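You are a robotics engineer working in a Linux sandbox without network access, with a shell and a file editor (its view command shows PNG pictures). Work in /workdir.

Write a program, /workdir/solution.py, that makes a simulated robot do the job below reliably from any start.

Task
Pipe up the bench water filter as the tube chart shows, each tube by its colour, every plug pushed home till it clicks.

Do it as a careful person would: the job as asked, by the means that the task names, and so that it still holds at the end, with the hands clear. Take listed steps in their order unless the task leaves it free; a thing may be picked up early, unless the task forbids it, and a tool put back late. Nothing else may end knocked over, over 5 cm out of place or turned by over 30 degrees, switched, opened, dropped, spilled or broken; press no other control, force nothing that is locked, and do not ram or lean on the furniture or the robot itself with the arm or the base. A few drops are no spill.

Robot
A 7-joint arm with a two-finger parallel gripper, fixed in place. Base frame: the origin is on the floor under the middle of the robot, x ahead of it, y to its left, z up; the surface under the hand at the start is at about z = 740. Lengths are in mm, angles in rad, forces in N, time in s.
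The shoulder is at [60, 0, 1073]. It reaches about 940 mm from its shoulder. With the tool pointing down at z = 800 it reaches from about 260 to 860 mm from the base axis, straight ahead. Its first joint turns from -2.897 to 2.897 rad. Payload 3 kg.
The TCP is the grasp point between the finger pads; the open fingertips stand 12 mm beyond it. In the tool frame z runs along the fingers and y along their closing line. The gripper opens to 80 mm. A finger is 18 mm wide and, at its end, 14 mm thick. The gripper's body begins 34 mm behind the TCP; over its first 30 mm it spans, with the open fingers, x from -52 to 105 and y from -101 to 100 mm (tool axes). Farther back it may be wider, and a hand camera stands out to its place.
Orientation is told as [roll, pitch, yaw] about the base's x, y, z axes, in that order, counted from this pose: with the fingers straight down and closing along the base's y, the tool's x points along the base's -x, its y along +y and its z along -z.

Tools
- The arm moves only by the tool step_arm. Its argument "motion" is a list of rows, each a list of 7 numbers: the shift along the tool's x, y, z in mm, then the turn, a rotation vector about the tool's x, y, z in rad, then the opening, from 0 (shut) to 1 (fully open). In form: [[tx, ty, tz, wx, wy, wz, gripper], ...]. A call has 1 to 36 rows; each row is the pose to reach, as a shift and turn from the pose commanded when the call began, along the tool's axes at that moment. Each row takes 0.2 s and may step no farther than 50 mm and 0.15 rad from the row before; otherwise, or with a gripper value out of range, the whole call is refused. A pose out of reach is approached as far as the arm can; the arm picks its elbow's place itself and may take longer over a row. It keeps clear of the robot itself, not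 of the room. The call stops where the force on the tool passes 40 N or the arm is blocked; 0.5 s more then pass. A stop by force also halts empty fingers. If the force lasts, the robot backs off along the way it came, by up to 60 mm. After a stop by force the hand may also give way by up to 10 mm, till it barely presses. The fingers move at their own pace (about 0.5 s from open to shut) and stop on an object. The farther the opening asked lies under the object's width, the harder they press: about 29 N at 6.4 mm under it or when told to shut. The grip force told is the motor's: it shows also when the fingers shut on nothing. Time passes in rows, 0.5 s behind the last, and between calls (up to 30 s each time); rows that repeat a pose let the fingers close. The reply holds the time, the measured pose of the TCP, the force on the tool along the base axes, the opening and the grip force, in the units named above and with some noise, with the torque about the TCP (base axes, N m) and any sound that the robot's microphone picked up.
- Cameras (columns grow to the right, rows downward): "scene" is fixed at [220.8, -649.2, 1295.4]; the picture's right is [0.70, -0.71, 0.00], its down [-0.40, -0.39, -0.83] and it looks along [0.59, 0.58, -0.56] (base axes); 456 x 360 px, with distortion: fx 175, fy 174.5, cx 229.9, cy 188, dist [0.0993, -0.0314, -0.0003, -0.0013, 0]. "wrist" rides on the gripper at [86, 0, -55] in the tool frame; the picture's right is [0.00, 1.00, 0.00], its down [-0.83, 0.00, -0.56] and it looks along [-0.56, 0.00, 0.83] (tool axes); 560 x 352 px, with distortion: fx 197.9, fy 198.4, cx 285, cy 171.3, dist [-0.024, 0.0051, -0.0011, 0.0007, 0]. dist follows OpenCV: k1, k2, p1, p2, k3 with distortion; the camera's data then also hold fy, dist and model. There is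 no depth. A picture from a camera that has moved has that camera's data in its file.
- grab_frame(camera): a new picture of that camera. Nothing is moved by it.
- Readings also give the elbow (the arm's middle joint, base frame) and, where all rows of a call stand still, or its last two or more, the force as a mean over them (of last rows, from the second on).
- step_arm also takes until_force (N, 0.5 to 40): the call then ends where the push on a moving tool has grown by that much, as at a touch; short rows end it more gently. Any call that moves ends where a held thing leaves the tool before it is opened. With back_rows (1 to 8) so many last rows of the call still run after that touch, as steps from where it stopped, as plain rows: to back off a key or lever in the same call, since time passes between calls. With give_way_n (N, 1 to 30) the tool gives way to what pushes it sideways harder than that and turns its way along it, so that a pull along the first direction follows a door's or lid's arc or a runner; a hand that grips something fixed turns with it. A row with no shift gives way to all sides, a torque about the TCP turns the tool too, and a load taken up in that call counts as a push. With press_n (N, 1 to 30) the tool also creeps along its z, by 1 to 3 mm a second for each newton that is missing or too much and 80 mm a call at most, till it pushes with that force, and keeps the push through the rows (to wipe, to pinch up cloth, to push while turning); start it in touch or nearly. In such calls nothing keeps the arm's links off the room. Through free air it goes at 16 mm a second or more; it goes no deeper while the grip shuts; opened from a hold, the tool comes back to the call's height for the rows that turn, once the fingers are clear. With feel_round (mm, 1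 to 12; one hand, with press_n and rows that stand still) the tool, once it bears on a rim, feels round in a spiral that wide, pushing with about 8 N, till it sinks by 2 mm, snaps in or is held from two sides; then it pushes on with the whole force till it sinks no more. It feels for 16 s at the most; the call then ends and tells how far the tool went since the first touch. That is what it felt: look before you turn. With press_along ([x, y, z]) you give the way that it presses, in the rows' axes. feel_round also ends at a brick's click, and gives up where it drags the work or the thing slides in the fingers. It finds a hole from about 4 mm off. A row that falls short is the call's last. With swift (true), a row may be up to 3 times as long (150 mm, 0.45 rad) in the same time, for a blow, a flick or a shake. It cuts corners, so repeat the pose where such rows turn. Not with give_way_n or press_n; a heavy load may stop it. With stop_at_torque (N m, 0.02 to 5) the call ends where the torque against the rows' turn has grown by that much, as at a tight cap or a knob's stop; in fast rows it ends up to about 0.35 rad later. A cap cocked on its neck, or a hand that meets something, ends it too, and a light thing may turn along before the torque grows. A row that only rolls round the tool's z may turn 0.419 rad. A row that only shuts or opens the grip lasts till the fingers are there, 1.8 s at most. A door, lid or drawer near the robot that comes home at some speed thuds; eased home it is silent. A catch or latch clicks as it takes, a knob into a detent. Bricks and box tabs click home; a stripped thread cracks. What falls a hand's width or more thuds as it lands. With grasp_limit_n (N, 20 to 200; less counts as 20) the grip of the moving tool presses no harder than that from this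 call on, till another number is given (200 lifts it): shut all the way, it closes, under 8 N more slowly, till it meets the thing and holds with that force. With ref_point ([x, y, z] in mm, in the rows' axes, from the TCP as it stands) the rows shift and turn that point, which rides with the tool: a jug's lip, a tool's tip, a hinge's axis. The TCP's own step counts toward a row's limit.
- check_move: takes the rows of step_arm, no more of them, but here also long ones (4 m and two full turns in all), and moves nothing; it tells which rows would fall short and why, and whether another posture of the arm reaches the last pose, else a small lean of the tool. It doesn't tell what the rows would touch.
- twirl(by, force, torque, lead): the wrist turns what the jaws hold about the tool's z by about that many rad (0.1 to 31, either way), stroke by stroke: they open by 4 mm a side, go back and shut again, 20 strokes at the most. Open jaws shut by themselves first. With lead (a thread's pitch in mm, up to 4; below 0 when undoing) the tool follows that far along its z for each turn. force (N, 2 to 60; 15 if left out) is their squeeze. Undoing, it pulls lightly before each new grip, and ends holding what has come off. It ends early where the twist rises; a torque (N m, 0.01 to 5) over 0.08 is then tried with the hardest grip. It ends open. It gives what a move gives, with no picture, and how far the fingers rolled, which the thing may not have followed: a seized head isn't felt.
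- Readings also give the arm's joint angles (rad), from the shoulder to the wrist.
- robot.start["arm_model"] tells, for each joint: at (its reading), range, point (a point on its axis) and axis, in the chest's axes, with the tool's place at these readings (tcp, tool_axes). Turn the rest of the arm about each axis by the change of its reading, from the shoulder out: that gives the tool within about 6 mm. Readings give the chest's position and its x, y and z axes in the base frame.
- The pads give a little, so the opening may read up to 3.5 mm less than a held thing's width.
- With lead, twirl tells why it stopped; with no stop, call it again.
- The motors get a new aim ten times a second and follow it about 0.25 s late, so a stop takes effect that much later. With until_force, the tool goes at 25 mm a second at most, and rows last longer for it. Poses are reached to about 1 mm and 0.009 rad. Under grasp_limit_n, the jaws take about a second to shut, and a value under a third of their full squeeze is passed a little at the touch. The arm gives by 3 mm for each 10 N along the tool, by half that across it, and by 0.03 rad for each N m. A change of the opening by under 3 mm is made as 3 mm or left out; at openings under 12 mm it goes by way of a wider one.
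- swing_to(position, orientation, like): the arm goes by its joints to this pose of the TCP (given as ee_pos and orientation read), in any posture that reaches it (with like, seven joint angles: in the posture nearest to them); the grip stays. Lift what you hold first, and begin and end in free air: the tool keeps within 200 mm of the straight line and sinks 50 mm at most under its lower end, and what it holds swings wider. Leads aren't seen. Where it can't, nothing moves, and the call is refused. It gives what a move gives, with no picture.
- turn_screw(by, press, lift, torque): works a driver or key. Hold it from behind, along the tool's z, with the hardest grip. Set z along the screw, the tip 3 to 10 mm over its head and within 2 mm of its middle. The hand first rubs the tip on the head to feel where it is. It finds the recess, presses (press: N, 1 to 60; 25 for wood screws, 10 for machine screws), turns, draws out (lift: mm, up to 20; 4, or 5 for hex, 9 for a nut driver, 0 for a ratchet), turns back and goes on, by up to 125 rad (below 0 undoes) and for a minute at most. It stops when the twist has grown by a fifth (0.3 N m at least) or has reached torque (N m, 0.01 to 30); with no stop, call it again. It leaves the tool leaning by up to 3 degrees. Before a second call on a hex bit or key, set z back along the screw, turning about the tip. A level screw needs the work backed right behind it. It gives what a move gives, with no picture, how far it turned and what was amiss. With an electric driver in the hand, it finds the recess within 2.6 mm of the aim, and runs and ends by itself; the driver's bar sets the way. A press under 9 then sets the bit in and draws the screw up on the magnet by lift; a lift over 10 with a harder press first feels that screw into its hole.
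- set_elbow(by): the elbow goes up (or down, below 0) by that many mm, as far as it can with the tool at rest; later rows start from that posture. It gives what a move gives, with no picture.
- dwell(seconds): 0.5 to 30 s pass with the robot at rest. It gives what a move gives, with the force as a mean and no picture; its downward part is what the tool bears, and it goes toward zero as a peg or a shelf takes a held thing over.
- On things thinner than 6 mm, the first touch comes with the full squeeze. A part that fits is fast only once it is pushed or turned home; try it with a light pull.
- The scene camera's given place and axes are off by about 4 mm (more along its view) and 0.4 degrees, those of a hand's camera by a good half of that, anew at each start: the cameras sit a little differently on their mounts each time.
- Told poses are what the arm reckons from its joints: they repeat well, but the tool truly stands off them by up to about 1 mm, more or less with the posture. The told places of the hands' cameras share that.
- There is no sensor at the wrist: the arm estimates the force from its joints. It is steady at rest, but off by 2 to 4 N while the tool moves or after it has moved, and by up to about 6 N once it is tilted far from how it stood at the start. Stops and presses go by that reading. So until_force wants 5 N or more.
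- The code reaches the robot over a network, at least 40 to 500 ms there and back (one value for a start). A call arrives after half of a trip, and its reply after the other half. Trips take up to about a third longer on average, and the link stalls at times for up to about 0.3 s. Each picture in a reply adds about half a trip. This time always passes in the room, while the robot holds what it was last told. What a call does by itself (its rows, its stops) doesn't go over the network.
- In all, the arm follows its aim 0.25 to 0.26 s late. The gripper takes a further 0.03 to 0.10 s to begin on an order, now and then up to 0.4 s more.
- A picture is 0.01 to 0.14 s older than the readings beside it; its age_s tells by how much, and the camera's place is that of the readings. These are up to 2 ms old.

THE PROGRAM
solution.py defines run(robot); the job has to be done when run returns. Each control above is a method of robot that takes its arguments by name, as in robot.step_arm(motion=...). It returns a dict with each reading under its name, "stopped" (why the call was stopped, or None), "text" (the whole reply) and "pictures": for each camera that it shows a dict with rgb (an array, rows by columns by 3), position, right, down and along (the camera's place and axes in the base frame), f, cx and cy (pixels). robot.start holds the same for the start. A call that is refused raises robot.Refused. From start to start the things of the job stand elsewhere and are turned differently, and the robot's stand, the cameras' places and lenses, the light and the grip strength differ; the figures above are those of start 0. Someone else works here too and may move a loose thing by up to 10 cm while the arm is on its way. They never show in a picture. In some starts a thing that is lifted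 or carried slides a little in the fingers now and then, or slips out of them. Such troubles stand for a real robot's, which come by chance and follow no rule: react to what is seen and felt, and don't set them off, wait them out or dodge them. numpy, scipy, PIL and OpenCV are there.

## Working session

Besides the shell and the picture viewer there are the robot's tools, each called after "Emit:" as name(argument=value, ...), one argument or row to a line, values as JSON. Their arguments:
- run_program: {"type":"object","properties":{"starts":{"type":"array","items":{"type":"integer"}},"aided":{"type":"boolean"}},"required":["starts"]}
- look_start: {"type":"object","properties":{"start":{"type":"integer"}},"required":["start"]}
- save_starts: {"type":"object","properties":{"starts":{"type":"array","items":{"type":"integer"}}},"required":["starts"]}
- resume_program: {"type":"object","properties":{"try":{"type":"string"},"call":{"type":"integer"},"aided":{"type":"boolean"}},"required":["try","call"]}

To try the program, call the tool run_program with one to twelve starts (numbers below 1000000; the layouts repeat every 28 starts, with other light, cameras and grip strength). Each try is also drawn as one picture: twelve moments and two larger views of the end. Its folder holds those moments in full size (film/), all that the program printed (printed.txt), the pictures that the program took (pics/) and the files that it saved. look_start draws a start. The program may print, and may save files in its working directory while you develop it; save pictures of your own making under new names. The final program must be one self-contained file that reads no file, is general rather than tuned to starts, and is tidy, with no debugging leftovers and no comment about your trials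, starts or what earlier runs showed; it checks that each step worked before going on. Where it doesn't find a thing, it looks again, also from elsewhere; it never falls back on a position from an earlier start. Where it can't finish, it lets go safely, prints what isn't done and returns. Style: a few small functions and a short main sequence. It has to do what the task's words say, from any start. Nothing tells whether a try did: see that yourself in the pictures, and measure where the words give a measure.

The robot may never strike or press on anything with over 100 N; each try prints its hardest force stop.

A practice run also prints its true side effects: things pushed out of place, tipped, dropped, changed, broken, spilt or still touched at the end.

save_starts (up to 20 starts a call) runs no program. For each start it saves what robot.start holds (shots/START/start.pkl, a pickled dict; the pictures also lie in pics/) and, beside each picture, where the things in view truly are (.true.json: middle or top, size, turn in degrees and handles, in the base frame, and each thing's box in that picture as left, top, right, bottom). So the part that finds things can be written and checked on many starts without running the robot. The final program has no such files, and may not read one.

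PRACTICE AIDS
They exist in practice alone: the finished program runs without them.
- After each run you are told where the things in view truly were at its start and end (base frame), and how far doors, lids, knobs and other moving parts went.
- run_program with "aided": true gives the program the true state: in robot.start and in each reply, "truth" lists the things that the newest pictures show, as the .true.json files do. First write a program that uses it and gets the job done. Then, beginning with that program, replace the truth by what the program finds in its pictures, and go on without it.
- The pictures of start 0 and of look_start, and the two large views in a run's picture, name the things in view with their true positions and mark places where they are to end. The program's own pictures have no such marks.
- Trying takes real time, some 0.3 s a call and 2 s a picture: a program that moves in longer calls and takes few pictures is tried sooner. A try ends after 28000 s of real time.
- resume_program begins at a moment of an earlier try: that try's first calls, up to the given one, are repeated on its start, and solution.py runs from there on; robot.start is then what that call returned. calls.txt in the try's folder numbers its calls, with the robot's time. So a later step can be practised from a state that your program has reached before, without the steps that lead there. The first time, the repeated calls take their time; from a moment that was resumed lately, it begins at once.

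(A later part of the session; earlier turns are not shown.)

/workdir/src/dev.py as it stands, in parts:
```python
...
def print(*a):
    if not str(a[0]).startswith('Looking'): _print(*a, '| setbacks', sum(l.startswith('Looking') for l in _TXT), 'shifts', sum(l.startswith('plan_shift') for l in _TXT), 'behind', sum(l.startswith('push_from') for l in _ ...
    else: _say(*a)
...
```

Emit:
run_program(
  starts=[5620,5649,5678,5707,5736,5765,5794,5823],
)

```text
start 5620: the program ran to its end; ended at 645 s after 310 calls; force stops 0; side effects: none; picture: runs/048_start5620/film.png
truly, at the start (base frame, mm): red tube middle [243.0, 393.0, 744.0]; red tube plug middle [313.0, 477.0, 748.0], turned -70.0 degrees; red tube plug middle [350.0, 374.0, 748.0], turned -70.0 degrees; yellow tube middle [410.0, 157.0, 746.0]; yellow tube plug middle [481.0, 227.0, 748.0], turned -76.0 degrees; yellow tube plug middle [510.0, 166.0, 748.0], turned -55.0 degrees; green tube middle [404.0, 176.0, 744.0]; green tube plug middle [414.0, 286.0, 748.0], turned -36.0 degrees; green tube plug middle [510.0, 217.0, 748.0], turned -40.0 degrees; blue tube middle [597.0, 28.0, 744.0]; blue tube plug middle [671.0, 109.0, 748.0], turned -72.0 degrees; blue tube plug middle [704.0, 5.0, 748.0], turned -72.0 degrees
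truly, at the end (base frame, mm): red tube middle [438.0, 315.0, 773.0]; red tube plug middle [439.0, 439.0, 780.0], turned -45.0 degrees; red tube plug middle [561.0, 317.0, 780.0], turned -45.0 degrees; yellow tube middle [478.0, 273.0, 770.0]; yellow tube plug middle [484.0, 395.0, 780.0], turned -45.0 degrees; yellow tube plug middle [599.0, 279.0, 780.0], turned -46.0 degrees; green tube middle [517.0, 235.0, 767.0]; green tube plug middle [522.0, 356.0, 780.0], turned -45.0 degrees; green tube plug middle [639.0, 239.0, 780.0], turned -45.0 degrees; blue tube middle [632.0, 112.0, 770.0]; blue tube plug middle [677.0, 201.0, 780.0], turned -45.0 degrees; blue tube plug middle [722.0, 156.0, 780.0], turned -44.0 degrees
All eight plugs have clicked home.

start 5649: the program ran to its end; ended at 572 s after 254 calls; force stops 0; side effects: none; picture: runs/048_start5649/film.png
truly, at the start (base frame, mm): red tube middle [392.0, 60.0, 745.0]; red tube plug middle [471.0, 142.0, 748.0], turned -72.0 degrees; red tube plug middle [495.0, 24.0, 749.0], turned -78.0 degrees; yellow tube middle [498.0, 26.0, 744.0]; yellow tube plug middle [591.0, 81.0, 748.0], turned -91.0 degrees; yellow tube plug middle [595.0, -30.0, 748.0], turned -91.0 degrees; green tube middle [457.0, -107.0, 744.0]; green tube plug middle [560.0, -69.0, 748.0], turned -100.0 degrees; green tube plug middle [541.0, -177.0, 748.0], turned -100.0 degrees; blue tube middle [462.0, -374.0, 744.0]; blue tube plug middle [515.0, -278.0, 748.0], turned -59.0 degrees; blue tube plug middle [571.0, -373.0, 748.0], turned -59.0 degrees
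truly, at the end (base frame, mm): red tube middle [532.0, 62.0, 772.0]; red tube plug middle [621.0, 150.0, 780.0], turned -90.0 degrees; red tube plug middle [621.0, -23.0, 780.0], turned -90.0 degrees; yellow tube middle [531.0, 5.0, 769.0]; yellow tube plug middle [621.0, 87.0, 780.0], turned -90.0 degrees; yellow tube plug middle [621.0, -77.0, 780.0], turned -91.0 degrees; green tube middle [532.0, -50.0, 767.0]; green tube plug middle [621.0, 33.0, 780.0], turned -89.0 degrees; green tube plug middle [621.0, -133.0, 780.0], turned -91.0 degrees; blue tube middle [526.0, -218.0, 769.0]; blue tube plug middle [621.0, -187.0, 780.0], turned -90.0 degrees; blue tube plug middle [621.0, -250.0, 780.0], turned -90.0 degrees
All eight plugs have clicked home.

start 5678: the program ran to its end; ended at 638 s after 273 calls; force stops 0; side effects: none; picture: runs/048_start5678/film.png
truly, at the start (base frame, mm): red tube middle [362.0, 129.0, 745.0]; red tube plug middle [480.0, 166.0, 748.0], turned -100.0 degrees; red tube plug middle [410.0, 18.0, 749.0], turned -127.0 degrees; yellow tube middle [414.0, 21.0, 744.0]; yellow tube plug middle [480.0, 111.0, 748.0], turned -67.0 degrees; yellow tube plug middle [526.0, -7.0, 748.0], turned -76.0 degrees; green tube middle [409.0, -117.0, 744.0]; green tube plug middle [502.0, -60.0, 748.0], turned -89.0 degrees; green tube plug middle [505.0, -170.0, 748.0], turned -89.0 degrees; blue tube middle [514.0, -358.0, 744.0]; blue tube plug middle [589.0, -278.0, 748.0], turned -73.0 degrees; blue tube plug middle [620.0, -383.0, 748.0], turned -73.0 degrees
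truly, at the end (base frame, mm): red tube middle [532.0, 63.0, 773.0]; red tube plug middle [621.0, 150.0, 780.0], turned -90.0 degrees; red tube plug middle [621.0, -23.0, 780.0], turned -90.0 degrees; yellow tube middle [531.0, 5.0, 770.0]; yellow tube plug middle [621.0, 87.0, 780.0], turned -89.0 degrees; yellow tube plug middle [621.0, -77.0, 780.0], turned -90.0 degrees; green tube middle [532.0, -50.0, 768.0]; green tube plug middle [621.0, 33.0, 780.0], turned -90.0 degrees; green tube plug middle [621.0, -133.0, 780.0], turned -90.0 degrees; blue tube middle [526.0, -218.0, 770.0]; blue tube plug middle [621.0, -187.0, 780.0], turned -90.0 degrees; blue tube plug middle [621.0, -250.0, 780.0], turned -90.0 degrees
All eight plugs have clicked home.

start 5707: the program ran to its end; ended at 595 s after 291 calls; force stops 0; side effects: none; picture: runs/048_start5707/film.png
truly, at the start (base frame, mm): red tube middle [301.0, 447.0, 744.0]; yellow tube middle [400.0, 320.0, 744.0]; yellow tube plug middle [505.0, 347.0, 748.0], turned -45.0 degrees; green tube middle [520.0, 199.0, 744.0]; green tube plug middle [548.0, 305.0, 748.0], turned -45.0 degrees; green tube plug middle [626.0, 227.0, 748.0], turned -45.0 degrees; blue tube middle [671.0, 54.0, 744.0]; blue tube plug middle [648.0, 161.0, 748.0], turned -18.0 degrees; blue tube plug middle [752.0, 127.0, 748.0], turned -18.0 degrees
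truly, at the end (base frame, mm): red tube middle [438.0, 386.0, 772.0]; red tube plug middle [439.0, 510.0, 780.0], turned -45.0 degrees; red tube plug middle [561.0, 388.0, 780.0], turned -45.0 degrees; yellow tube middle [478.0, 344.0, 770.0]; yellow tube plug middle [484.0, 465.0, 780.0], turned -45.0 degrees; yellow tube plug middle [599.0, 349.0, 780.0], turned -45.0 degrees; green tube middle [517.0, 306.0, 767.0]; green tube plug middle [522.0, 427.0, 780.0], turned -45.0 degrees; green tube plug middle [639.0, 310.0, 780.0], turned -45.0 degrees; blue tube middle [632.0, 182.0, 770.0]; blue tube plug middle [677.0, 272.0, 780.0], turned -45.0 degrees; blue tube plug middle [722.0, 227.0, 780.0], turned -45.0 degrees
All eight plugs have clicked home.

start 5736: the program ran to its end; ended at 573 s after 292 calls; force stops 0; side effects: none; picture: runs/048_start5736/film.png
truly, at the start (base frame, mm): red tube middle [254.0, 529.0, 744.0]; red tube plug middle [317.0, 618.0, 748.0], turned -66.0 degrees; red tube plug middle [363.0, 518.0, 748.0], turned -66.0 degrees; yellow tube middle [391.0, 376.0, 744.0]; yellow tube plug middle [420.0, 481.0, 748.0], turned -46.0 degrees; yellow tube plug middle [497.0, 403.0, 748.0], turned -46.0 degrees; green tube middle [468.0, 269.0, 744.0]; green tube plug middle [513.0, 368.0, 748.0], turned -55.0 degrees; green tube plug middle [577.0, 278.0, 748.0], turned -55.0 degrees; blue tube middle [624.0, 195.0, 744.0]; blue tube plug middle [677.0, 292.0, 748.0], turned -59.0 degrees; blue tube plug middle [734.0, 198.0, 748.0], turned -59.0 degrees
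truly, at the end (base frame, mm): red tube middle [438.0, 456.0, 772.0]; red tube plug middle [439.0, 580.0, 780.0], turned -45.0 degrees; red tube plug middle [561.0, 458.0, 780.0], turned -45.0 degrees; yellow tube middle [478.0, 414.0, 769.0]; yellow tube plug middle [484.0, 536.0, 780.0], turned -44.0 degrees; yellow tube plug middle [599.0, 420.0, 780.0], turned -46.0 degrees; green tube middle [517.0, 376.0, 767.0]; green tube plug middle [522.0, 497.0, 780.0], turned -44.0 degrees; green tube plug middle [639.0, 381.0, 780.0], turned -46.0 degrees; blue tube middle [632.0, 253.0, 769.0]; blue tube plug middle [677.0, 342.0, 780.0], turned -45.0 degrees; blue tube plug middle [722.0, 298.0, 780.0], turned -45.0 degrees
All eight plugs have clicked home.

start 5765: the program ran to its end; ended at 820 s after 379 calls; force stops 0; side effects: none; picture: runs/048_start5765/film.png
truly, at the start (base frame, mm): red tube middle [240.0, 266.0, 744.0]; red tube plug middle [195.0, 365.0, 748.0], turned -6.0 degrees; red tube plug middle [305.0, 354.0, 748.0], turned -6.0 degrees; yellow tube middle [371.0, 137.0, 744.0]; yellow tube plug middle [404.0, 240.0, 748.0], turned -46.0 degrees; yellow tube plug middle [467.0, 175.0, 748.0], turned -37.0 degrees; green tube middle [412.0, 164.0, 746.0]; green tube plug middle [515.0, 224.0, 748.0], turned -89.0 degrees; green tube plug middle [495.0, 81.0, 749.0], turned -105.0 degrees; blue tube middle [569.0, 21.0, 744.0]; blue tube plug middle [647.0, 98.0, 748.0], turned -76.0 degrees; blue tube plug middle [675.0, -9.0, 748.0], turned -76.0 degrees
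truly, at the end (base frame, mm): red tube middle [367.0, 315.0, 773.0]; red tube plug middle [368.0, 439.0, 780.0], turned -45.0 degrees; red tube plug middle [491.0, 317.0, 780.0], turned -45.0 degrees; yellow tube middle [407.0, 273.0, 770.0]; yellow tube plug middle [413.0, 394.0, 780.0], turned -45.0 degrees; yellow tube plug middle [529.0, 279.0, 780.0], turned -45.0 degrees; green tube middle [445.0, 236.0, 768.0]; green tube plug middle [451.0, 356.0, 780.0], turned -45.0 degrees; green tube plug middle [568.0, 239.0, 780.0], turned -45.0 degrees; blue tube middle [561.0, 112.0, 768.0]; blue tube plug middle [606.0, 201.0, 780.0], turned -45.0 degrees; blue tube plug middle [651.0, 156.0, 780.0], turned -45.0 degrees
Looking again: something lies under the fingers
Looking again: something lies under the fingers
All eight plugs have clicked home.

start 5794: the program ran to its end; ended at 576 s after 251 calls; force stops 1, the hardest at 40 N; side effects: none; picture: runs/048_start5794/film.png
truly, at the start (base frame, mm): red tube middle [249.0, 402.0, 744.0]; red tube plug middle [311.0, 492.0, 748.0], turned -65.0 degrees; red tube plug middle [357.0, 392.0, 748.0], turned -65.0 degrees; yellow tube middle [401.0, 291.0, 746.0]; yellow tube plug middle [434.0, 393.0, 748.0], turned -48.0 degrees; yellow tube plug middle [503.0, 323.0, 749.0], turned -42.0 degrees; green tube middle [463.0, 297.0, 744.0]; green tube plug middle [497.0, 402.0, 748.0], turned -48.0 degrees; green tube plug middle [570.0, 320.0, 748.0], turned -48.0 degrees; blue tube middle [562.0, 166.0, 744.0]; blue tube plug middle [624.0, 256.0, 748.0], turned -65.0 degrees; blue tube plug middle [671.0, 156.0, 748.0], turned -65.0 degrees
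truly, at the end (base frame, mm): red tube middle [367.0, 457.0, 772.0]; red tube plug middle [368.0, 581.0, 780.0], turned -45.0 degrees; red tube plug middle [490.0, 458.0, 780.0], turned -45.0 degrees; yellow tube middle [407.0, 415.0, 769.0]; yellow tube plug middle [413.0, 536.0, 780.0], turned -45.0 degrees; yellow tube plug middle [528.0, 420.0, 780.0], turned -46.0 degrees; green tube middle [446.0, 376.0, 767.0]; green tube plug middle [451.0, 498.0, 780.0], turned -44.0 degrees; green tube plug middle [568.0, 380.0, 780.0], turned -46.0 degrees; blue tube middle [561.0, 253.0, 768.0]; blue tube plug middle [606.0, 342.0, 780.0], turned -46.0 degrees; blue tube plug middle [651.0, 298.0, 780.0], turned -45.0 degrees
All eight plugs have clicked home.

start 5823: the program ran to its end; ended at 605 s after 287 calls; force stops 0; side effects: none; picture: runs/048_start5823/film.png
truly, at the start (base frame, mm): red tube middle [227.0, 418.0, 744.0]; red tube plug middle [261.0, 522.0, 748.0], turned -48.0 degrees; red tube plug middle [334.0, 440.0, 748.0], turned -48.0 degrees; yellow tube middle [382.0, 373.0, 744.0]; yellow tube plug middle [408.0, 480.0, 748.0], turned -44.0 degrees; yellow tube plug middle [487.0, 403.0, 748.0], turned -44.0 degrees; green tube middle [349.0, 318.0, 746.0]; green tube plug middle [422.0, 397.0, 749.0], turned -73.0 degrees; green tube plug middle [456.0, 298.0, 748.0], turned -71.0 degrees; blue tube middle [584.0, 172.0, 744.0]; blue tube plug middle [586.0, 282.0, 748.0], turned -31.0 degrees; blue tube plug middle [680.0, 224.0, 748.0], turned -31.0 degrees
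truly, at the end (base frame, mm): red tube middle [402.0, 421.0, 772.0]; red tube plug middle [404.0, 545.0, 780.0], turned -45.0 degrees; red tube plug middle [526.0, 423.0, 780.0], turned -45.0 degrees; yellow tube middle [443.0, 379.0, 770.0]; yellow tube plug middle [448.0, 500.0, 780.0], turned -45.0 degrees; yellow tube plug middle [564.0, 385.0, 780.0], turned -45.0 degrees; green tube middle [482.0, 341.0, 767.0]; green tube plug middle [487.0, 462.0, 780.0], turned -44.0 degrees; green tube plug middle [604.0, 345.0, 780.0], turned -46.0 degrees; blue tube middle [597.0, 218.0, 769.0]; blue tube plug middle [642.0, 307.0, 780.0], turned -45.0 degrees; blue tube plug middle [687.0, 262.0, 780.0], turned -45.0 degrees
All eight plugs have clicked home.
```

```bash
cd /workdir && ls runs/048_start5794 && cat runs/048_start5794/printed.txt && grep -n -i -E "stop|force" runs/048_start5794/calls.txt | head -20; head -5 runs/048_start5794/calls.txt
```

```text
calls.txt
film
film.png
pics
printed.txt
solution.py
All eight plugs have clicked home.
1 1.7 s step_arm
2 2.0 s grab_frame
3 5.9 s step_arm
4 6.2 s grab_frame
5 10.0 s step_arm
```

View /workdir/runs/048_start5794/film.png

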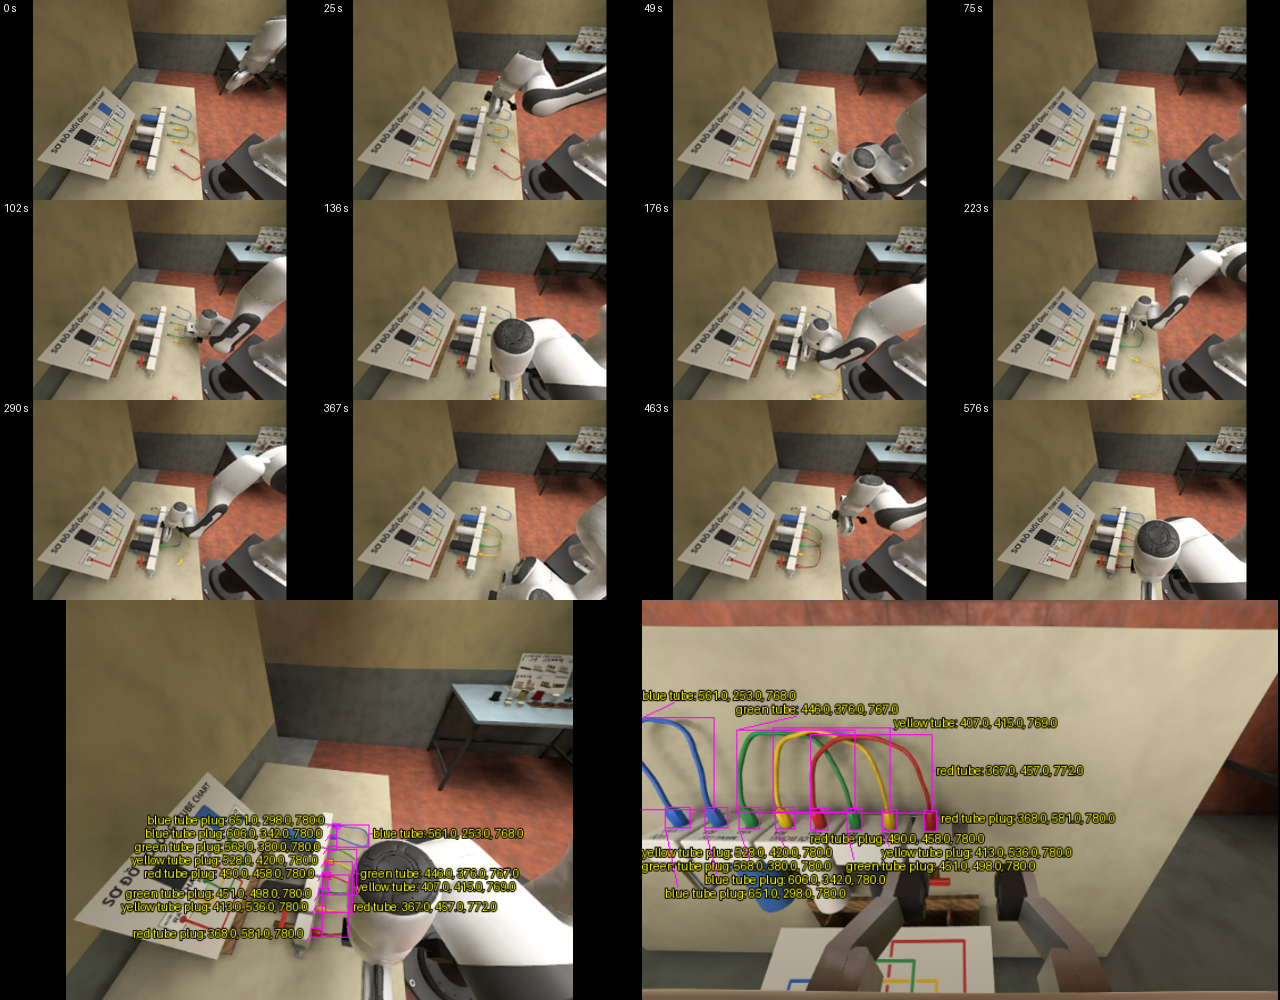

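```bash
cd /workdir && sed -n 560,950p solution.py
```

```text
            return cheapest((self.crowding(tube, place, 50, 20) + 0.04 * k, place) for k, place in enumerate(places))[1]
        side = np.sign(PORT_Y[tube.free[0]] - PORT_Y[tube.ports].mean())
        bend = np.array([-130, PORT_Y[tube.ports].sum() - PORT_Y[tube.free[0]] + (20 + 30 * attempt) * side, 0])
        yaw = side * (0.9 + 0.25 * attempt)
        return bend + turn_about_z(yaw) @ (107, 90 * side, yaw)

    def hold_on_tube(self, tube, costs, turn):
        """The freest pose for the hand on the tube, given a cost for each step along it, that leaves the wrist this turn."""
        shown = blend(self.views, [view.maps[tube.colour] for view in self.views], tube.colour, tube.path[:, :3], 0)
        options = []
        for k, cost in costs.items():
            x, y, z, heading = tube.path[k]
            position = np.array([x, y, z + 2 if x < TABLE_EDGE_X - 35 else max(z + 4, 13.5)])
            cost += 3 * self.crowding(tube, position, 38, 20) + 4 * ramp(self.nearest_x(y) - x, 0, 25) + self.missed(position)
            for tilt in 0, 0.25:
                axes = hand_axes(wrapped(heading + turn / 2 - 0.5, np.pi) - turn / 2 + 0.5, tilt)
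                if shown[k] > 0.5 and not self.in_loop(position) and clearance(position, axes, self.filled) > 5:
                    options.append((cost + tilt, position, axes))
        if not options:
            raise Setback(f"the {tube.colour} tube cannot be taken")
        return cheapest(options)[1:]

    def plan_hold(self, tube, costs, end, heading, rest):
        """The hand's pose on the tube, and the place and turn that bring an end with this heading to its resting pose."""
        turn = np.clip(wrapped(rest[2] - heading), -1.3, 1.3)
        position, axes = self.hold_on_tube(tube, costs, turn)
        return position, axes, rest[:2] + (turn_about_z(turn) @ (position - end) - 8 * turn_about_z(rest[2])[:, 0])[:2], turn

    def plan_shift(self, tube):
        """The hand's pose on a tube and its poses on the way to the tube's resting place.

        A loose tube is held at its bend or on the leg that leads, as a drag by the other leg would fold it up.
        """
        rest, path = self.resting_place(tube), tube.path
        if tube.whole:
            end = (path[0] + path[-1])[:3] / 2
            low = self.in_loop(end) or any(self.lies_on(other, tube) for other in self.others(tube) if not other.whole)
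            rest += (CLEAR_X - BERTH_X) * low, tube.side * (TUBE_SPAN / 2 + 30 * low), 0
            lead = 1 if (rest[1] - end[1]) * (path[0, 3] - path[-1, 3]) > 0 else -1
            costs = {MIDDLE + lead * k: max(0.12 * (k - 1), 0.5 * (1 - k)) for k in range(-14, 15)}
            position, axes, goal, turn = self.plan_hold(tube, costs, end, np.arctan2(*(end - path[MIDDLE, :3])[1::-1]), rest)
            corner = goal[0], position[1]
        else:
            costs = {k: 0.15 * abs(k - 3) for k in range(2, MIDDLE + 1)}
            position, axes, goal, turn = self.plan_hold(tube, costs, path[0, :3], path[3, 3], rest)
            low, corner, goal = True, position[:2], tube.leashed(position, goal)
        height = max(DRAG_Z, position[2]) if low else SHIFT_Z
        across = [((max(x, self.nearest_x(y)), y, height), turn_about_z(angle) @ axes)
                  for x, y, angle in np.linspace((*corner, 0), (*goal, turn), 4)]
        return position, axes, [((*position[:2], height), axes)] + across


# Acting: the arm's moves and the steps of the job.

TRAVEL_Z, CARRY_Z, CARRY_X, RUN_UP_X = 115.0, 70.0, -62.0, -140.0
PITCH_BIAS = 0.05  # allowance for the tube, which weighs a held plug's back down
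GIVE = 0.25  # mm by which the arm gives for each N
ROUNDS = 50


class Arm:
    """The robot, moved and read in the filter's frame."""

    def __init__(self, robot):
        self.robot, self.reply = robot, robot.start
        self.bench, self.mount = np.zeros(4), np.zeros(6)
        self.opening, self.clicks = 80.0, 0
        self.aim = self.pose()

    def pose(self):
        back = turn_about_z(-self.bench[3])
        axes = Rotation.from_euler("xyz", self.reply["orientation"]).as_matrix() @ FINGERS_DOWN
        return back @ (self.reply["ee_pos"] - self.bench[:3]), back @ axes

    def adopt(self, bench):
        turn = turn_about_z(self.bench[3] - bench[3])
        shift = turn_about_z(-bench[3]) @ (self.bench[:3] - bench[:3])
        self.bench, self.aim = bench, (turn @ self.aim[0] + shift, turn @ self.aim[1])

    def move(self, position=None, axes=None, opening=None, step=40, hold=0, **guards):
        """Go straight to a pose; tells whether the hand got there."""
        start, start_axes = self.aim
        position = start if position is None else np.array(position, float)
        axes = start_axes if axes is None else axes
        self.opening = self.opening if opening is None else opening
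        way = np.r_[(position - start) @ start_axes, Rotation.from_matrix(start_axes.T @ axes).as_rotvec()]
        count = int(np.clip(np.ceil(max(np.linalg.norm(way[:3]) / step, np.linalg.norm(way[3:]) / 0.12)), 1, 36 - hold))
        self.send([way * min(k / count, 1) for k in range(1, count + hold + 1)], **guards)
        there = not self.reply["stopped"] and np.linalg.norm(self.pose()[0] - position) < 6
        if there:
            self.aim = position, axes
        return there

    def send(self, steps, **options):
        """Run rows of shifts and turns. The arm's aim lies beyond its pose by as much as it gives under load."""
        rows = [[*step.tolist(), self.opening / 80] for step in steps]
        self.reply = self.robot.step_arm(motion=rows, **options)
        self.clicks += "snap" in str(self.reply.get("heard"))
        position, axes = self.pose()
        self.aim = position - GIVE * self.force() * (abs(self.force()) > 6), axes

    def force(self):
        return turn_about_z(-self.bench[3]) @ self.reply["ft_force"]

    def push(self, force, shifts=np.zeros((4, 3)), **options):
        """Keep up a force towards the filter while the hand makes these shifts."""
        axes = self.aim[1]
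        self.send(np.c_[shifts @ axes, 0 * shifts], press_n=force, press_along=axes[0].tolist(), **options)

    def press(self, force):
        """Push till a plug clicks, then ease off. Swaying and yielding to the side load free a plug that binds."""
        clicks, phase, relief = self.clicks, np.linspace(0, 1, 17)[1:, None], 1.5 * UP
        sway = (np.sin(4 * np.pi * phase) * (0, 1, 0) + np.cos(4 * np.pi * phase) * (0, 0, 2)) * np.sin(np.pi * phase)
        for _ in range(3):
            self.push(force, sway + relief * np.minimum(3 * phase, 1))
            if self.clicks > clicks:
                break
            relief = GIVE * (self.force() - 2 * UP) * (0, 1, 1)
        self.push(4)

    def swing(self, position, axes):
        """Go to a pose in free air by the joints, to end with the elbow up and the wrist untwisted."""
        turn = turn_about_z(self.bench[3])
        goal, angles = self.bench[:3] + turn @ position, Rotation.from_matrix(turn @ axes @ FINGERS_DOWN).as_euler("xyz")
        bearing = np.arctan2(goal[1], goal[0])
        posture = [bearing, 0, 0, 2.4, 0, 0.8, bearing - angles[2]]
        with suppress(self.robot.Refused):
            self.reply = self.robot.swing_to(position=goal.tolist(), orientation=angles.tolist(), like=np.array(posture).tolist())
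            self.aim = self.pose()

    def slide(self, x, **options):
        """Move along the ports' axis to this x."""
        return self.move([x, *self.aim[0][1:]], **options)

    def lift(self, z, **options):
        return self.move([*self.aim[0][:2], z], **options)

    def travel(self, position, axes, opening=None):
        """Go to a pose with the empty hand, keeping above the filter on the way."""
        if self.aim[0][2] < TRAVEL_Z - 5:
            self.lift(TRAVEL_Z, step=25)
        return self.move([*position[:2], max(position[2], TRAVEL_Z)], axes, opening, hold=1)

    def picture(self):
        return View(self.robot.grab_frame(camera="wrist")["pictures"]["wrist"])

    def look(self):
        return self.picture().placed(self.bench, self.mount)

    def picture_from(self, x, y, z, yaw, tilt):
        """Straight moves let the elbow and the wrist wander, which costs reach, so they are set right here."""
        pose = np.array([x, y, z]), hand_axes(yaw, tilt)
        if not self.travel(*pose) or np.abs(self.reply["joint angles"])[[2, 4]].max() > 0.7:
            self.swing(*pose)
        return self.picture()


def locate_filter(arm):
    """Find the filter from high up, then measure it by its ports; the arm works in its frame from there on."""
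    ahead = np.clip(np.arctan2(arm.aim[0][1], arm.aim[0][0]), 0, 0.7)
    for bearing in ahead + np.array([0, 0.5, 1.0, 0.25, -0.5, -1.0]):
        arm.adopt(np.array([0, 0, TABLE_Z, bearing]))
        bench = rough_bench(arm.picture_from(350, 0, 400, 0, 0.3))
        if bench is None:
            continue
        arm.adopt(bench)
        pictures = [arm.picture_from(-190, 0, 170, 0, 0.4)]
        bench, mount, seen = fit_bench(pictures, bench, np.zeros(6), 20)
        if seen < 6:
            continue
        arm.adopt(bench)
        for pose in (-170, 170, 150, -0.7, 0.42), (-110, 90, 150, 0, 0.32), (-110, -90, 150, 0, 0.32), (-170, -170, 150, 0.7, 0.42):
            pictures.append(arm.picture_from(*pose))
        bench, arm.mount, seen = fit_bench(pictures, bench, mount, 6)
        if seen >= 16:
            return arm.adopt(bench)
    raise Setback("the filter was not found")


def learn_chart(arm):
    for pose in (-40, 0, 330, 0, 0.4), (0, 60, 330, 0, 0.45), (0, -60, 330, 0, 0.45), (-120, 0, 300, 0, 0.55):
        chart = read_chart(arm.picture_from(*pose))
        if chart:
            return chart
    raise Setback("the chart could not be read")


def survey(arm, aside):
    """Three views of the table in front of the filter, from the nearer side to the other."""
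    side = 1 if arm.aim[0][1] > 0 else -1
    poses = (-130, aside + 250 * side, 260, 0, -0.1), (-205, aside, 230, 0, 0.12), (-130, aside - 250 * side, 260, 0, -0.1)
    return [arm.picture_from(*pose).placed(arm.bench, arm.mount) for pose in poses]


def held_plug(arm, offset):
    """The pose of a plug that sits at offset (its place in the tool's axes, its pitch against the tool)."""
    position, axes = arm.pose()
    return np.r_[position + axes @ offset[:3], np.arctan2(-axes[0, 1], axes[1, 1]), offset[3] + np.arcsin(-axes[2, 0])]


def offset_in_hand(arm, plug):
    position, axes = arm.pose()
    return np.r_[(plug[:3] - position) @ axes, plug[4] - np.arcsin(-axes[2, 0])] * (1, 0, 1, 1)


def hover(arm, position, axes, opening, height):
    """Bring the open hand to a height over a place."""
    near = np.linalg.norm(arm.aim[0][:2] - position[:2]) < 20
    if not ((near or arm.travel(position, axes, opening)) and arm.move(position + height * UP, axes, opening, step=15, hold=1)):
        raise Setback("the place is out of reach")


def close_on(arm, position, axes, opening, widths):
    """Come down on a thing gently, shut the fingers clear of the table and check by their gap that they hold it."""
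    hover(arm, position, axes, opening, 35)
    free = arm.move(position + 4 * UP, step=5, until_force=6) and arm.move(position, step=1, until_force=6)
    if np.linalg.norm(arm.pose()[0] - position) > 6:
        raise Setback("something lies under the fingers")
    if not free or arm.force()[2] > 3.5:
        arm.move(arm.pose()[0] + UP)
    elif arm.pose()[0][2] < position[2] - 0.6:
        arm.lift(2 * position[2] - arm.pose()[0][2])
    arm.move(opening=0, hold=3)
    if not widths[0] < arm.reply["width"] < widths[1]:
        raise Setback("the fingers did not get a clean hold")


def pick(arm, planner, colour, plug):
    """Take the plug by its body, after a closer look, and tell how it sits in the hand."""
    _, position, axes, opening = plan_grasp(planner.views, colour, plug, planner.filled)
    hover(arm, position, axes, opening, 50)
    view = arm.look()
    closer, error = fit_plug([view], colour, plug, np.array([5, 5, 0.2, 0.2, 0.002]))
    if error > 0.12 or np.linalg.norm(closer[:3] - plug[:3]) > 8:
        raise Setback("the plug is not where it was seen")
    grasp = plan_grasp(planner.views + [view], colour, closer, planner.filled)
    if grasp is None:
        raise Setback("there is no room for the hand")
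    close_on(arm, *grasp[1:], widths=(12, 19))
    return offset_in_hand(arm, closer)


def carry(arm, tube):
    """Lift the plug over the other tubes to its port. A first plug takes a run-up that keeps the second one in the open."""
    (x, y, _), port_y, level = arm.aim[0], PORT_Y[tube.free[0]], hand_axes(0, TILT)
    route = [(x, y, None)] + [(CARRY_X, y, None)] * int(x > CARRY_X) + [(RUN_UP_X, port_y, level)] * tube.whole
    for x, y, axes in route + [(CARRY_X, port_y, level)]:
        if not arm.move((x, y, CARRY_Z), axes, step=20, until_force=10):
            raise Setback("the plug slipped out or its tube is caught")


def seen_in_hand(arm, colour, offset):
    """Measure how the plug sits in the fingers now; its tube's weight has tipped it a little."""
    view, plug = arm.look(), held_plug(arm, offset)
    view.last_row, view.maps[colour] = 320, ramp(view.maps[colour], 0.03, 0.33)
    for _ in range(2):
        plug, error = fit_plug([view], colour, plug, np.array([0.2, 0.2, 4, 0.05, 0.15]))
    seen = offset_in_hand(arm, plug)
    if error > 0.26 or not -0.23 < seen[3] - offset[3] < 0.09 or not 12 < arm.reply["width"] < 19:
        raise Setback("the plug has slid in the fingers")
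    return np.r_[seen[:3], (seen[3] + offset[3]) / 2 + PITCH_BIAS]


def push_from_behind(arm, port, gap):
    """Straddle the tube of a plug that stands short of home and push on the plug's back, harder each time, till it clicks."""
    clicks = arm.clicks
    arm.move((-47 - gap, PORT_Y[port], PORT_Z + 2), hand_axes(0, 0.1), step=5, until_force=8)
    arm.move(opening=8, hold=3)
    arm.slide(-30, step=2, until_force=8)
    arm.press(30)
    for step, force in (2, 36), (3, 38), (4, 38):
        if arm.clicks == clicks:
            arm.move((arm.pose()[0][0] - 4, PORT_Y[port], PORT_Z + 3))
            arm.slide(-26, step=step, until_force=force)
    if arm.clicks == clicks:
        raise Setback("the plug did not click")


def push_home(arm, offset, port):
    """Line the held plug up with the port, feel it in and push till it clicks."""
    tilt = np.clip(-offset[3], 0.1, 0.45)
    axes, pitch, clicks = hand_axes(0, tilt), offset[3] + tilt, arm.clicks
    mouth = (0, PORT_Y[port], PORT_Z) - axes @ offset[:3] - PLUG_TIP * np.array([np.cos(pitch), 0, np.sin(pitch)])
    if not arm.move(mouth - (8, 0, 0), axes, step=10, until_force=10):
        raise Setback("the plug could not be lined up")
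    arm.slide(mouth[0] + 9, step=2, until_force=8)
    if arm.pose()[0][0] < mouth[0] + 4:
        arm.push(10, feel_round=5)
    if arm.clicks == clicks and arm.pose()[0][0] > mouth[0] + 3:
        arm.press(28)
    if arm.clicks == clicks:
        depth = arm.pose()[0][0] - mouth[0]
        if depth < 8:
            raise Setback("the plug did not go in")
        arm.slide(arm.pose()[0][0] - 1, opening=26, hold=2)
        push_from_behind(arm, port, 8)


def let_go(arm):
    """Ease off, open and rise. A tube that has caught on a finger is given slack till it drops off."""
    arm.slide(arm.pose()[0][0] - 1, opening=30, hold=2)
    for _ in range(5):
        if arm.lift(TRAVEL_Z, step=10, until_force=8):
            return
        pull = arm.force() * (1, 1, 0)
        x, y, z = arm.aim[0] + 25 * pull / (np.linalg.norm(pull) + 1)
        arm.move((min(x, CARRY_X), y, max(z - 15, CARRY_Z)), opening=55, step=10, until_force=8)


def put_down(arm, place):
    """Lay the plug in the fingers on the table at (x, y, yaw)."""
    arm.slide(min(arm.aim[0][0], CARRY_X), step=5, until_force=25)
    arm.lift(CARRY_Z, step=15, until_force=10)
    arm.move([*place[:2], CARRY_Z], hand_axes(place[2], TILT), step=15, until_force=10)
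    arm.lift(17, step=5, until_force=6)


def connect(arm, planner, tube, plug):
    """Bring a plug home in its port. If that fails it is laid down in the open, to be taken anew."""
    planner.misses.append(plug)
    offset = pick(arm, planner, tube.colour, plug)
    planner.misses.pop()
    try:
        carry(arm, tube)
        push_home(arm, seen_in_hand(arm, tube.colour, offset), tube.free[0])
    except Setback:
        if arm.opening == 0 and arm.reply["width"] > 3:
            put_down(arm, planner.resting_place(tube))
        raise


def shift(arm, planner, tube):
    """Take the tube itself and lay it in the open: lifted over loose tubes, or drawn out from under a loop."""
    position, axes, route = planner.plan_shift(tube)
    planner.misses.append(position)
    close_on(arm, position, axes, 26, widths=(2, 9))
    planner.misses.pop()
    planner.moves[tube.colour] += 1
    arrived = all(arm.move(*pose, step=15, until_force=10) for pose in route)
    if arm.reply["width"] > 2:
        arm.lift(17, step=10, until_force=6)
    if not arrived:
        raise Setback("the tube slipped out or is caught")


def next_step(arm, planner):
    """Connect the next plug, or clear the way for it."""
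    tube = next(tube for tube in planner.tubes if tube.free)
    port = tube.free[0]
    gap = plug_in_port(planner.views, tube.colour, port)
    if gap is not None:
        arm.travel((-47 - gap, PORT_Y[port], PORT_Z), hand_axes(0, 0.1), 26)
        push_from_behind(arm, port, gap)
    else:
        tube, plug = planner.choose(tube)
        if plug is None:
            return shift(arm, planner, tube)
        connect(arm, planner, tube, plug)
    planner.filled.add(port)
    planner.moves.clear()
    planner.misses.clear()


def pipe_up(arm, planner):
    """Look, do the next step and look again, till all plugs are seen to be home."""
    setbacks = 0
    for _ in range(ROUNDS):
        planner.update(survey(arm, (0, 50, -50)[setbacks % 3]))
        if len(planner.filled) == len(PORT_Y):
            return
        try:
            next_step(arm, planner)
            setbacks = 0
        except Setback as setback:
            print("Looking again:", setback)
            setbacks += 1
        if arm.opening == 0 or arm.aim[0][2] < TRAVEL_Z - 5:
            let_go(arm)


def run(robot):
    arm = Arm(robot)
    try:
        locate_filter(arm)
        planner = Planner(learn_chart(arm), arm.bench)
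    except Setback as setback:
        print("Nothing is piped up:", setback)
        return
    pipe_up(arm, planner)
    missing = [f"{colour} (port {port + 1} from the left)" for port, colour in enumerate(planner.chart) if port not in planner.filled]
    print("Not home: " + ", ".join(missing) if missing else "All eight plugs have clicked home.")
```

```bash
cd /workdir && awk '{d=$2-p; p=$2; printf "%s:%s(%.1f) ", $1, substr($4,1,4), d; if ($4=="grab_frame" ) printf "| "} END{print ""}' runs/048_start5794/calls.txt | fold -w 220; ls runs/048_start5794/pics | head -100 | tr '\n' ' '; cat src/dev.py; cat build.sh
```

```text
1:step(1.7) 2:grab(0.3) | 3:step(3.9) 4:grab(0.3) | 5:step(3.8) 6:swin(2.2) 7:grab(0.4) | 8:step(2.4) 9:grab(0.3) | 10:step(3.0) 11:grab(0.3) | 12:step(2.4) 13:swin(1.2) 14:grab(0.4) | 15:step(2.8) 16:grab(0.4) | 17:step
(3.0) 18:grab(0.3) | 19:step(2.6) 20:grab(0.3) | 21:step(2.6) 22:swin(2.5) 23:grab(0.3) | 24:step(6.1) 25:step(2.0) 26:step(2.2) 27:step(1.6) 28:step(1.8) 29:step(4.7) 30:step(1.5) 31:step(3.7) 32:step(3.8) 33:step(3.7) 
34:step(4.5) 35:step(1.5) 36:step(4.7) 37:step(3.5) 38:grab(0.3) | 39:step(2.6) 40:grab(0.3) | 41:step(2.6) 42:grab(0.3) | 43:step(7.0) 44:step(2.0) 45:step(2.3) 46:step(1.6) 47:step(1.8) 48:step(4.6) 49:step(1.2) 50:ste
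p(4.0) 51:step(4.0) 52:step(4.0) 53:step(4.5) 54:step(1.4) 55:step(4.7) 56:step(3.7) 57:grab(0.3) | 58:step(2.6) 59:grab(0.4) | 60:step(2.6) 61:grab(0.3) | 62:step(5.3) 63:step(1.8) 64:grab(0.3) | 65:step(1.7) 66:step(2.
3) 67:step(1.8) 68:step(1.8) 69:step(3.0) 70:step(1.1) 71:step(5.9) 72:step(4.0) 73:grab(0.4) | 74:step(2.2) 75:step(2.7) 76:step(4.0) 77:step(1.6) 78:step(1.5) 79:step(3.6) 80:step(2.4) 81:grab(0.4) | 82:step(2.6) 83:gr
ab(0.3) | 84:step(2.7) 85:swin(2.5) 86:grab(0.4) | 87:step(6.1) 88:step(1.9) 89:grab(0.3) | 90:step(1.7) 91:step(2.3) 92:step(1.8) 93:step(1.9) 94:step(3.0) 95:step(2.7) 96:grab(0.3) | 97:step(2.4) 98:step(2.6) 99:step(4
.1) 100:step(1.6) 101:step(1.4) 102:step(3.6) 103:step(3.2) 104:grab(0.3) | 105:step(2.6) 106:grab(0.3) | 107:step(2.6) 108:swin(2.5) 109:grab(0.4) | 110:step(4.2) 111:step(1.8) 112:grab(0.4) | 113:step(1.6) 114:step(2.2
) 115:step(1.6) 116:step(1.1) 117:step(1.1) 118:step(3.0) 119:step(7.7) 120:step(3.9) 121:grab(0.3) | 122:step(2.4) 123:step(2.4) 124:step(8.5) 125:step(4.1) 126:step(1.6) 127:step(1.5) 128:step(3.5) 129:step(2.6) 130:gr
ab(0.3) | 131:step(2.6) 132:grab(0.4) | 133:step(2.6) 134:swin(2.1) 135:grab(0.3) | 136:step(5.6) 137:step(1.8) 138:grab(0.4) | 139:step(1.6) 140:step(2.2) 141:step(1.6) 142:step(1.8) 143:step(3.0) 144:step(4.1) 145:grab
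(0.3) | 146:step(2.3) 147:step(2.9) 148:step(4.0) 149:step(1.7) 150:step(1.4) 151:step(3.5) 152:step(2.2) 153:grab(0.4) | 154:step(2.6) 155:swin(2.5) 156:grab(0.4) | 157:step(2.5) 158:grab(0.3) | 159:step(6.0) 160:step(1
.8) 161:grab(0.3) | 162:step(1.6) 163:step(2.3) 164:step(1.6) 165:step(1.8) 166:step(3.0) 167:step(12.6) 168:step(4.0) 169:grab(0.3) | 170:step(2.3) 171:step(2.6) 172:step(4.0) 173:step(1.7) 174:step(1.4) 175:step(3.5) 1
76:step(2.6) 177:grab(0.3) | 178:step(2.6) 179:grab(0.4) | 180:step(2.7) 181:grab(0.3) | 182:step(5.4) 183:step(1.8) 184:grab(0.4) | 185:step(1.6) 186:step(2.2) 187:step(1.6) 188:step(1.8) 189:step(3.0) 190:step(3.6) 191
:grab(0.3) | 192:step(2.3) 193:step(2.6) 194:step(4.1) 195:step(1.6) 196:step(1.5) 197:step(3.7) 198:step(2.0) 199:grab(0.3) | 200:step(2.7) 201:grab(0.3) | 202:step(2.6) 203:grab(0.3) | 204:step(3.3) 205:step(1.9) 206:g
rab(0.3) | 207:step(1.6) 208:step(2.2) 209:step(1.7) 210:step(1.8) 211:step(3.0) 212:step(4.9) 213:step(3.9) 214:grab(0.3) | 215:step(2.4) 216:step(1.9) 217:step(7.1) 218:step(4.0) 219:step(4.1) 220:step(4.0) 221:step(1.
6) 222:step(1.5) 223:step(3.4) 224:step(2.3) 225:grab(0.3) | 226:step(2.6) 227:grab(0.3) | 228:step(2.6) 229:grab(0.3) | 230:step(5.3) 231:step(1.9) 232:grab(0.3) | 233:step(1.6) 234:step(2.3) 235:step(1.7) 236:step(1.7)
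 237:step(3.0) 238:step(4.6) 239:grab(0.3) | 240:step(2.4) 241:step(2.5) 242:step(4.0) 243:step(1.7) 244:step(1.4) 245:step(3.5) 246:step(2.0) 247:grab(0.3) | 248:step(2.6) 249:grab(0.4) | 250:step(2.6) 251:grab(0.3) | 
000_scene.json 000_scene.png 000_wrist.json 000_wrist.png 002_wrist.json 002_wrist.png 005_wrist.json 005_wrist.png 009_wrist.json 009_wrist.png 011_wrist.json 011_wrist.png 014_wrist.json 014_wrist.png 017_wrist.json 017_wrist.png 020_wrist.json 020_wrist.png 022_wrist.json 022_wrist.png 025_wrist.json 025_wrist.png 029_wrist.json 029_wrist.png 051_wrist.json 051_wrist.png 053_wrist.json 053_wrist.png 056_wrist.json 056_wrist.png 077_wrist.json 077_wrist.png 079_wrist.json 079_wrist.png 081_wrist.json 081_wrist.png 085_wrist.json 085_wrist.png 096_wrist.json 096_wrist.png 106_wrist.json 106_wrist.png 108_wrist.json 108_wrist.png 112_wrist.json 112_wrist.png 115_wrist.json 115_wrist.png 123_wrist.json 123_wrist.png 133_wrist.json 133_wrist.png 135_wrist.json 135_wrist.png 138_wrist.json 138_wrist.png 142_wrist.json 142_wrist.png 152_wrist.json 152_wrist.png 162_wrist.json 162_wrist.png 165_wrist.json 165_wrist.png 168_wrist.json 168_wrist.png 171_wrist.json 171_wrist.png 179_wrist.json 179_wrist.png 188_wrist.json 188_wrist.png 191_wrist.json 191_wrist.png 193_wrist.json 193_wrist.png 197_wrist.json 197_wrist.png 206_wrist.json 206_wrist.png 215_wrist.json 215_wrist.png 217_wrist.json 217_wrist.png 219_wrist.json 219_wrist.png 222_wrist.json 222_wrist.png 230_wrist.json 230_wrist.png 238_wrist.json 238_wrist.png 241_wrist.json 241_wrist.png 243_wrist.json 243_wrist.png 246_wrist.json 246_wrist.png 255_wrist.json 255_wrist.png 

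# ---- development logging
import re as _re, pickle as _pk, time as _time
_LOG, _TXT = [], []
_state = {'n': 0}
np.set_printoptions(suppress=True, precision=2, linewidth=200)
def _say(*a):
    _TXT.append(' '.join(str(x) for x in a))
class _Spy:
    def __init__(s, r): s._r = r; s.start = r.start; s.Refused = r.Refused
    def __getattr__(s, name):
        f = getattr(s._r, name)
        def call(**kw):
            try: o = f(**kw)
            except s.Refused as e:
                _say('REFUSED', name, str(e)[:200]); raise
            _state['n'] += 1
            if name == 'swing_to': _say('  swing %.1fs' % (o['t'] - _state['arm'].reply['t']), np.round(_state['arm'].reply['joint angles'], 1), np.round(o['joint angles'], 1), (np.array(o['ee_pos']) - kw['position']).round(), o['stopped'] or '')
            if name == 'grab_frame':
                _state['pic'] = _state.get('pic', 0) + 1
                p = dict(o['pictures']['wrist']); p['rgb'] = cv2.imencode('.png', p['rgb'])[1]
                arm = _state.get('arm')
                _LOG.append(dict(n=_state['n'], pic=p, truth=o.get('truth'), pose=(o.get('ee_pos'), o.get('orientation')), bench=arm.bench.copy(), mount=arm.mount.copy()))
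                _say('  #%d pic %d' % (_state['n'], len(_LOG) - 1))
            return o
        return call
_move = Arm.move
def _spy_move(s, position=None, axes=None, opening=None, step=40, hold=0, **g):
    _state['arm'] = s
    tgt = s.aim[0] if position is None else np.array(position, float)
    r = _move(s, position, axes, opening, step, hold, **g); o = s.reply
    if any(g.values()) or not r or s.opening == 0 or o.get('heard') or (opening and tgt[2] < 60 and tgt[0] > -50):
        p, R = s.pose(); back = turn_about_z(-s.bench[3])
        _say('  #%d t%.0f' % (_state['n'], o['t']), 'to', tgt.round(1), 'at', p.round(1), 'F', (back @ o['ft_force']).round(1), 'w', o['width'], o['grip_force'], {k: v for k, v in g.items() if k != 'press_along'} or '', (o['stopped'] or '')[:75].replace('the force on the tool changed by as much as was asked; th', 'touch'), o.get('heard') or '', o.get('the tool went since the first touch') or '', '' if r or o['stopped'] else 'NOT ' + ' '.join(_re.findall(r'.{0,40}short by.{0,9}', o['text'].replace('\n',' '))) + str(np.round(o['joint angles'], 1)))
    return r
Arm.move = _spy_move
_press = Arm.push
def _spy_press(s, f, *r, **k):
    a = s.aim[0]; _press(s, f, *r, **k); o = s.reply
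    _say('  #%d t%.0f' % (_state['n'], o['t']), 'feel' if k else '', 'press to', a.round(1), 'at', s.pose()[0].round(1), 'F', s.force().round(1), 'w', o['width'], o['grip_force'], o['stopped'] or '', o.get('heard') or '')
Arm.push = _spy_press
def _fmt(x):
    if isinstance(x, np.ndarray): return str(x.T.round(2)).replace('\n', '')
    if isinstance(x, (list, tuple)): return '(' + ', '.join(_fmt(y) for y in x) + ')'
    if isinstance(x, float): return '%.3f' % x
    return str(x)
def _wrap(name, show, owner=None):
    f = getattr(owner, name) if owner else globals()[name]
    def w(*a, **k):
        try: r = f(*a, **k)
        except Setback as e:
            _say('SETBACK in', name, e); raise
        t = show(a, r)
        if t: _say(name, t)
        return r
    if owner: setattr(owner, name, w)
    else: globals()[name] = w
def _true_held(arm, colour):
    _state['colour'] = colour
    T = [t for t in _LOG[-1]['truth'] or [] if t['name'] == colour + ' tube plug']
    if not T: return ''
    out = []
    for t in T:
        yaw = np.radians(t['yaw'] + 90) - arm.bench[3]; pitch = np.radians(t['tilt'] - 90)
        p = np.r_[0, 0, 0, yaw, pitch]; p[:3] = (t['centre'] - arm.bench[:3]) @ turn_about_z(arm.bench[3]) - 17 * plug_axes(p)[:, 0]; out.append(p)
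    return ' true ' + _fmt(min(out, key=lambda p: np.linalg.norm(p[:3] - arm.pose()[0])))
def _show_update(a, r):
    p = a[0]
    return 'filled %s pic %d ' % (sorted(p.filled), len(_LOG) - 2) + ' | '.join('%s%s %s' % (t.colour[0], '(under %s)' % ''.join(o.colour[0] for o in p.others(t) if p.lies_on(o, t)) if t.path is not None and any(p.lies_on(o, t) for o in p.others(t)) else '', ' '.join('(%.0f,%.0f,%.0f,%.1f%s)' % (*q[:4], ' B' * p.buried(q)) for q in t.plugs)) for t in p.tubes if t.free)
for _n, _s in dict(pick=lambda a, r: _fmt(r), seen_in_hand=lambda a, r: _fmt(held_plug(a[0], r)) + _true_held(a[0], a[1]),
        push_home=lambda a, r: 'ok', push_from_behind=lambda a, r: 'done', carry=lambda a, r: '', shift=lambda a, r: 'ok', learn_chart=lambda a, r: ''.join(c[0] for c in r), fit_bench=lambda a, r: _fmt(r),
        plan_grasp=lambda a, r: '' if r and r[0] < 0.3 else '   %s %s ' % (a[1], a[2][:2].round()) + (_fmt((float(r[0]), r[1], r[3])) if r else 'None'),
        fit_plug=lambda a, r: ('   ' + _fmt(r)) if len(a[0]) == 1 else '').items():
    if _n in globals(): _wrap(_n, _s)
for _n, _s in dict(update=_show_update, choose=lambda a, r: r[0].colour + _fmt(r[1:]), plan_shift=lambda a, r: _fmt((r[0], np.array(r[2][-1][0]), float(np.arctan2(-r[1][0, 1], r[1][1, 1])), float(np.arctan2(-r[2][-1][1][0, 1], r[2][-1][1][1, 1]))))).items():
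    _wrap(_n, _s, Planner)
_print = print
def print(*a):
    if not str(a[0]).startswith('Looking'): _print(*a, '| setbacks', sum(l.startswith('Looking') for l in _TXT), 'shifts', sum(l.startswith('plan_shift') for l in _TXT), 'behind', sum(l.startswith('push_from') for l in _TXT))
    else: _say(*a)
_run = run
def run(robot):
    try: _run(_Spy(robot))
    finally:
        open('log.txt', 'w').write('\n'.join(_TXT) + '\n'); _pk.dump(_LOG, open('log.pkl', 'wb'))
_update = Planner.update
def _resume_update(s, views):
    if not s.views and _RESUME: s.filled = set(range(8))
    _update(s, views)
Planner.update = _resume_update
_RESUME = False
_fit_bench = fit_bench
def fit_bench(*a):
    b, m, n = _fit_bench(*a)
    return b, m, n * (3 if _RESUME else 1)
cd /workdir; cat src/see.py src/bench.py src/plan.py src/act.py ${1-src/dev.py} > solution.py; python -m pyflakes solution.py 2>/dev/null; python -c "import solution"
```

```bash
cd /workdir && cp solution.py final_solution.bak && cmp solution.py runs/048_start5794/solution.py && md5sum solution.py && cat > solution.py <<'EOF'
def run(robot):
    s = robot.start
    print({k: s.get(k) for k in ("t", "ee_pos", "ft_force", "width", "stopped", "heard")})
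EOF
```

```text
ed62a763f7de5ed4aae8c507c1eae144  solution.py
```

Emit:
resume_program(
  try="048_start5794",
  call=217,
)

```text
start 5794: the program ran to its end; ended at 502 s after 0 calls; force stops 1, the hardest at 40 N; side effects: filter blue tube a is still touched; picture: runs/049_start5794/film.png
truly, at the start (base frame, mm): red tube middle [249.0, 402.0, 744.0]; red tube plug middle [311.0, 492.0, 748.0], turned -65.0 degrees; red tube plug middle [357.0, 392.0, 748.0], turned -65.0 degrees; yellow tube middle [401.0, 291.0, 746.0]; yellow tube plug middle [434.0, 393.0, 748.0], turned -48.0 degrees; yellow tube plug middle [503.0, 323.0, 749.0], turned -42.0 degrees; green tube middle [463.0, 297.0, 744.0]; green tube plug middle [497.0, 402.0, 748.0], turned -48.0 degrees; green tube plug middle [570.0, 320.0, 748.0], turned -48.0 degrees; blue tube middle [562.0, 166.0, 744.0]; blue tube plug middle [624.0, 256.0, 748.0], turned -65.0 degrees; blue tube plug middle [671.0, 156.0, 748.0], turned -65.0 degrees
truly, at the end (base frame, mm): red tube middle [367.0, 457.0, 772.0]; red tube plug middle [368.0, 581.0, 780.0], turned -45.0 degrees; red tube plug middle [490.0, 458.0, 780.0], turned -45.0 degrees; yellow tube middle [407.0, 415.0, 769.0]; yellow tube plug middle [413.0, 536.0, 780.0], turned -45.0 degrees; yellow tube plug middle [528.0, 420.0, 780.0], turned -46.0 degrees; green tube middle [446.0, 376.0, 767.0]; green tube plug middle [451.0, 498.0, 780.0], turned -44.0 degrees; green tube plug middle [568.0, 380.0, 780.0], turned -46.0 degrees; blue tube middle [542.0, 220.0, 754.0]; blue tube plug middle [600.0, 336.0, 779.0], turned -45.0 degrees; tube chart middle [671.0, 739.0, 903.0], turned -42.0 degrees
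{'t': 502.3, 'ee_pos': [593.6, 328.8, 788.9], 'ft_force': [-2.2, -0.8, -0.4], 'width': 14.8, 'stopped': 'stopped in row 4: it sank and bears again, or is held from two sides; the commanded pose is now the measured one', 'heard': None}
```

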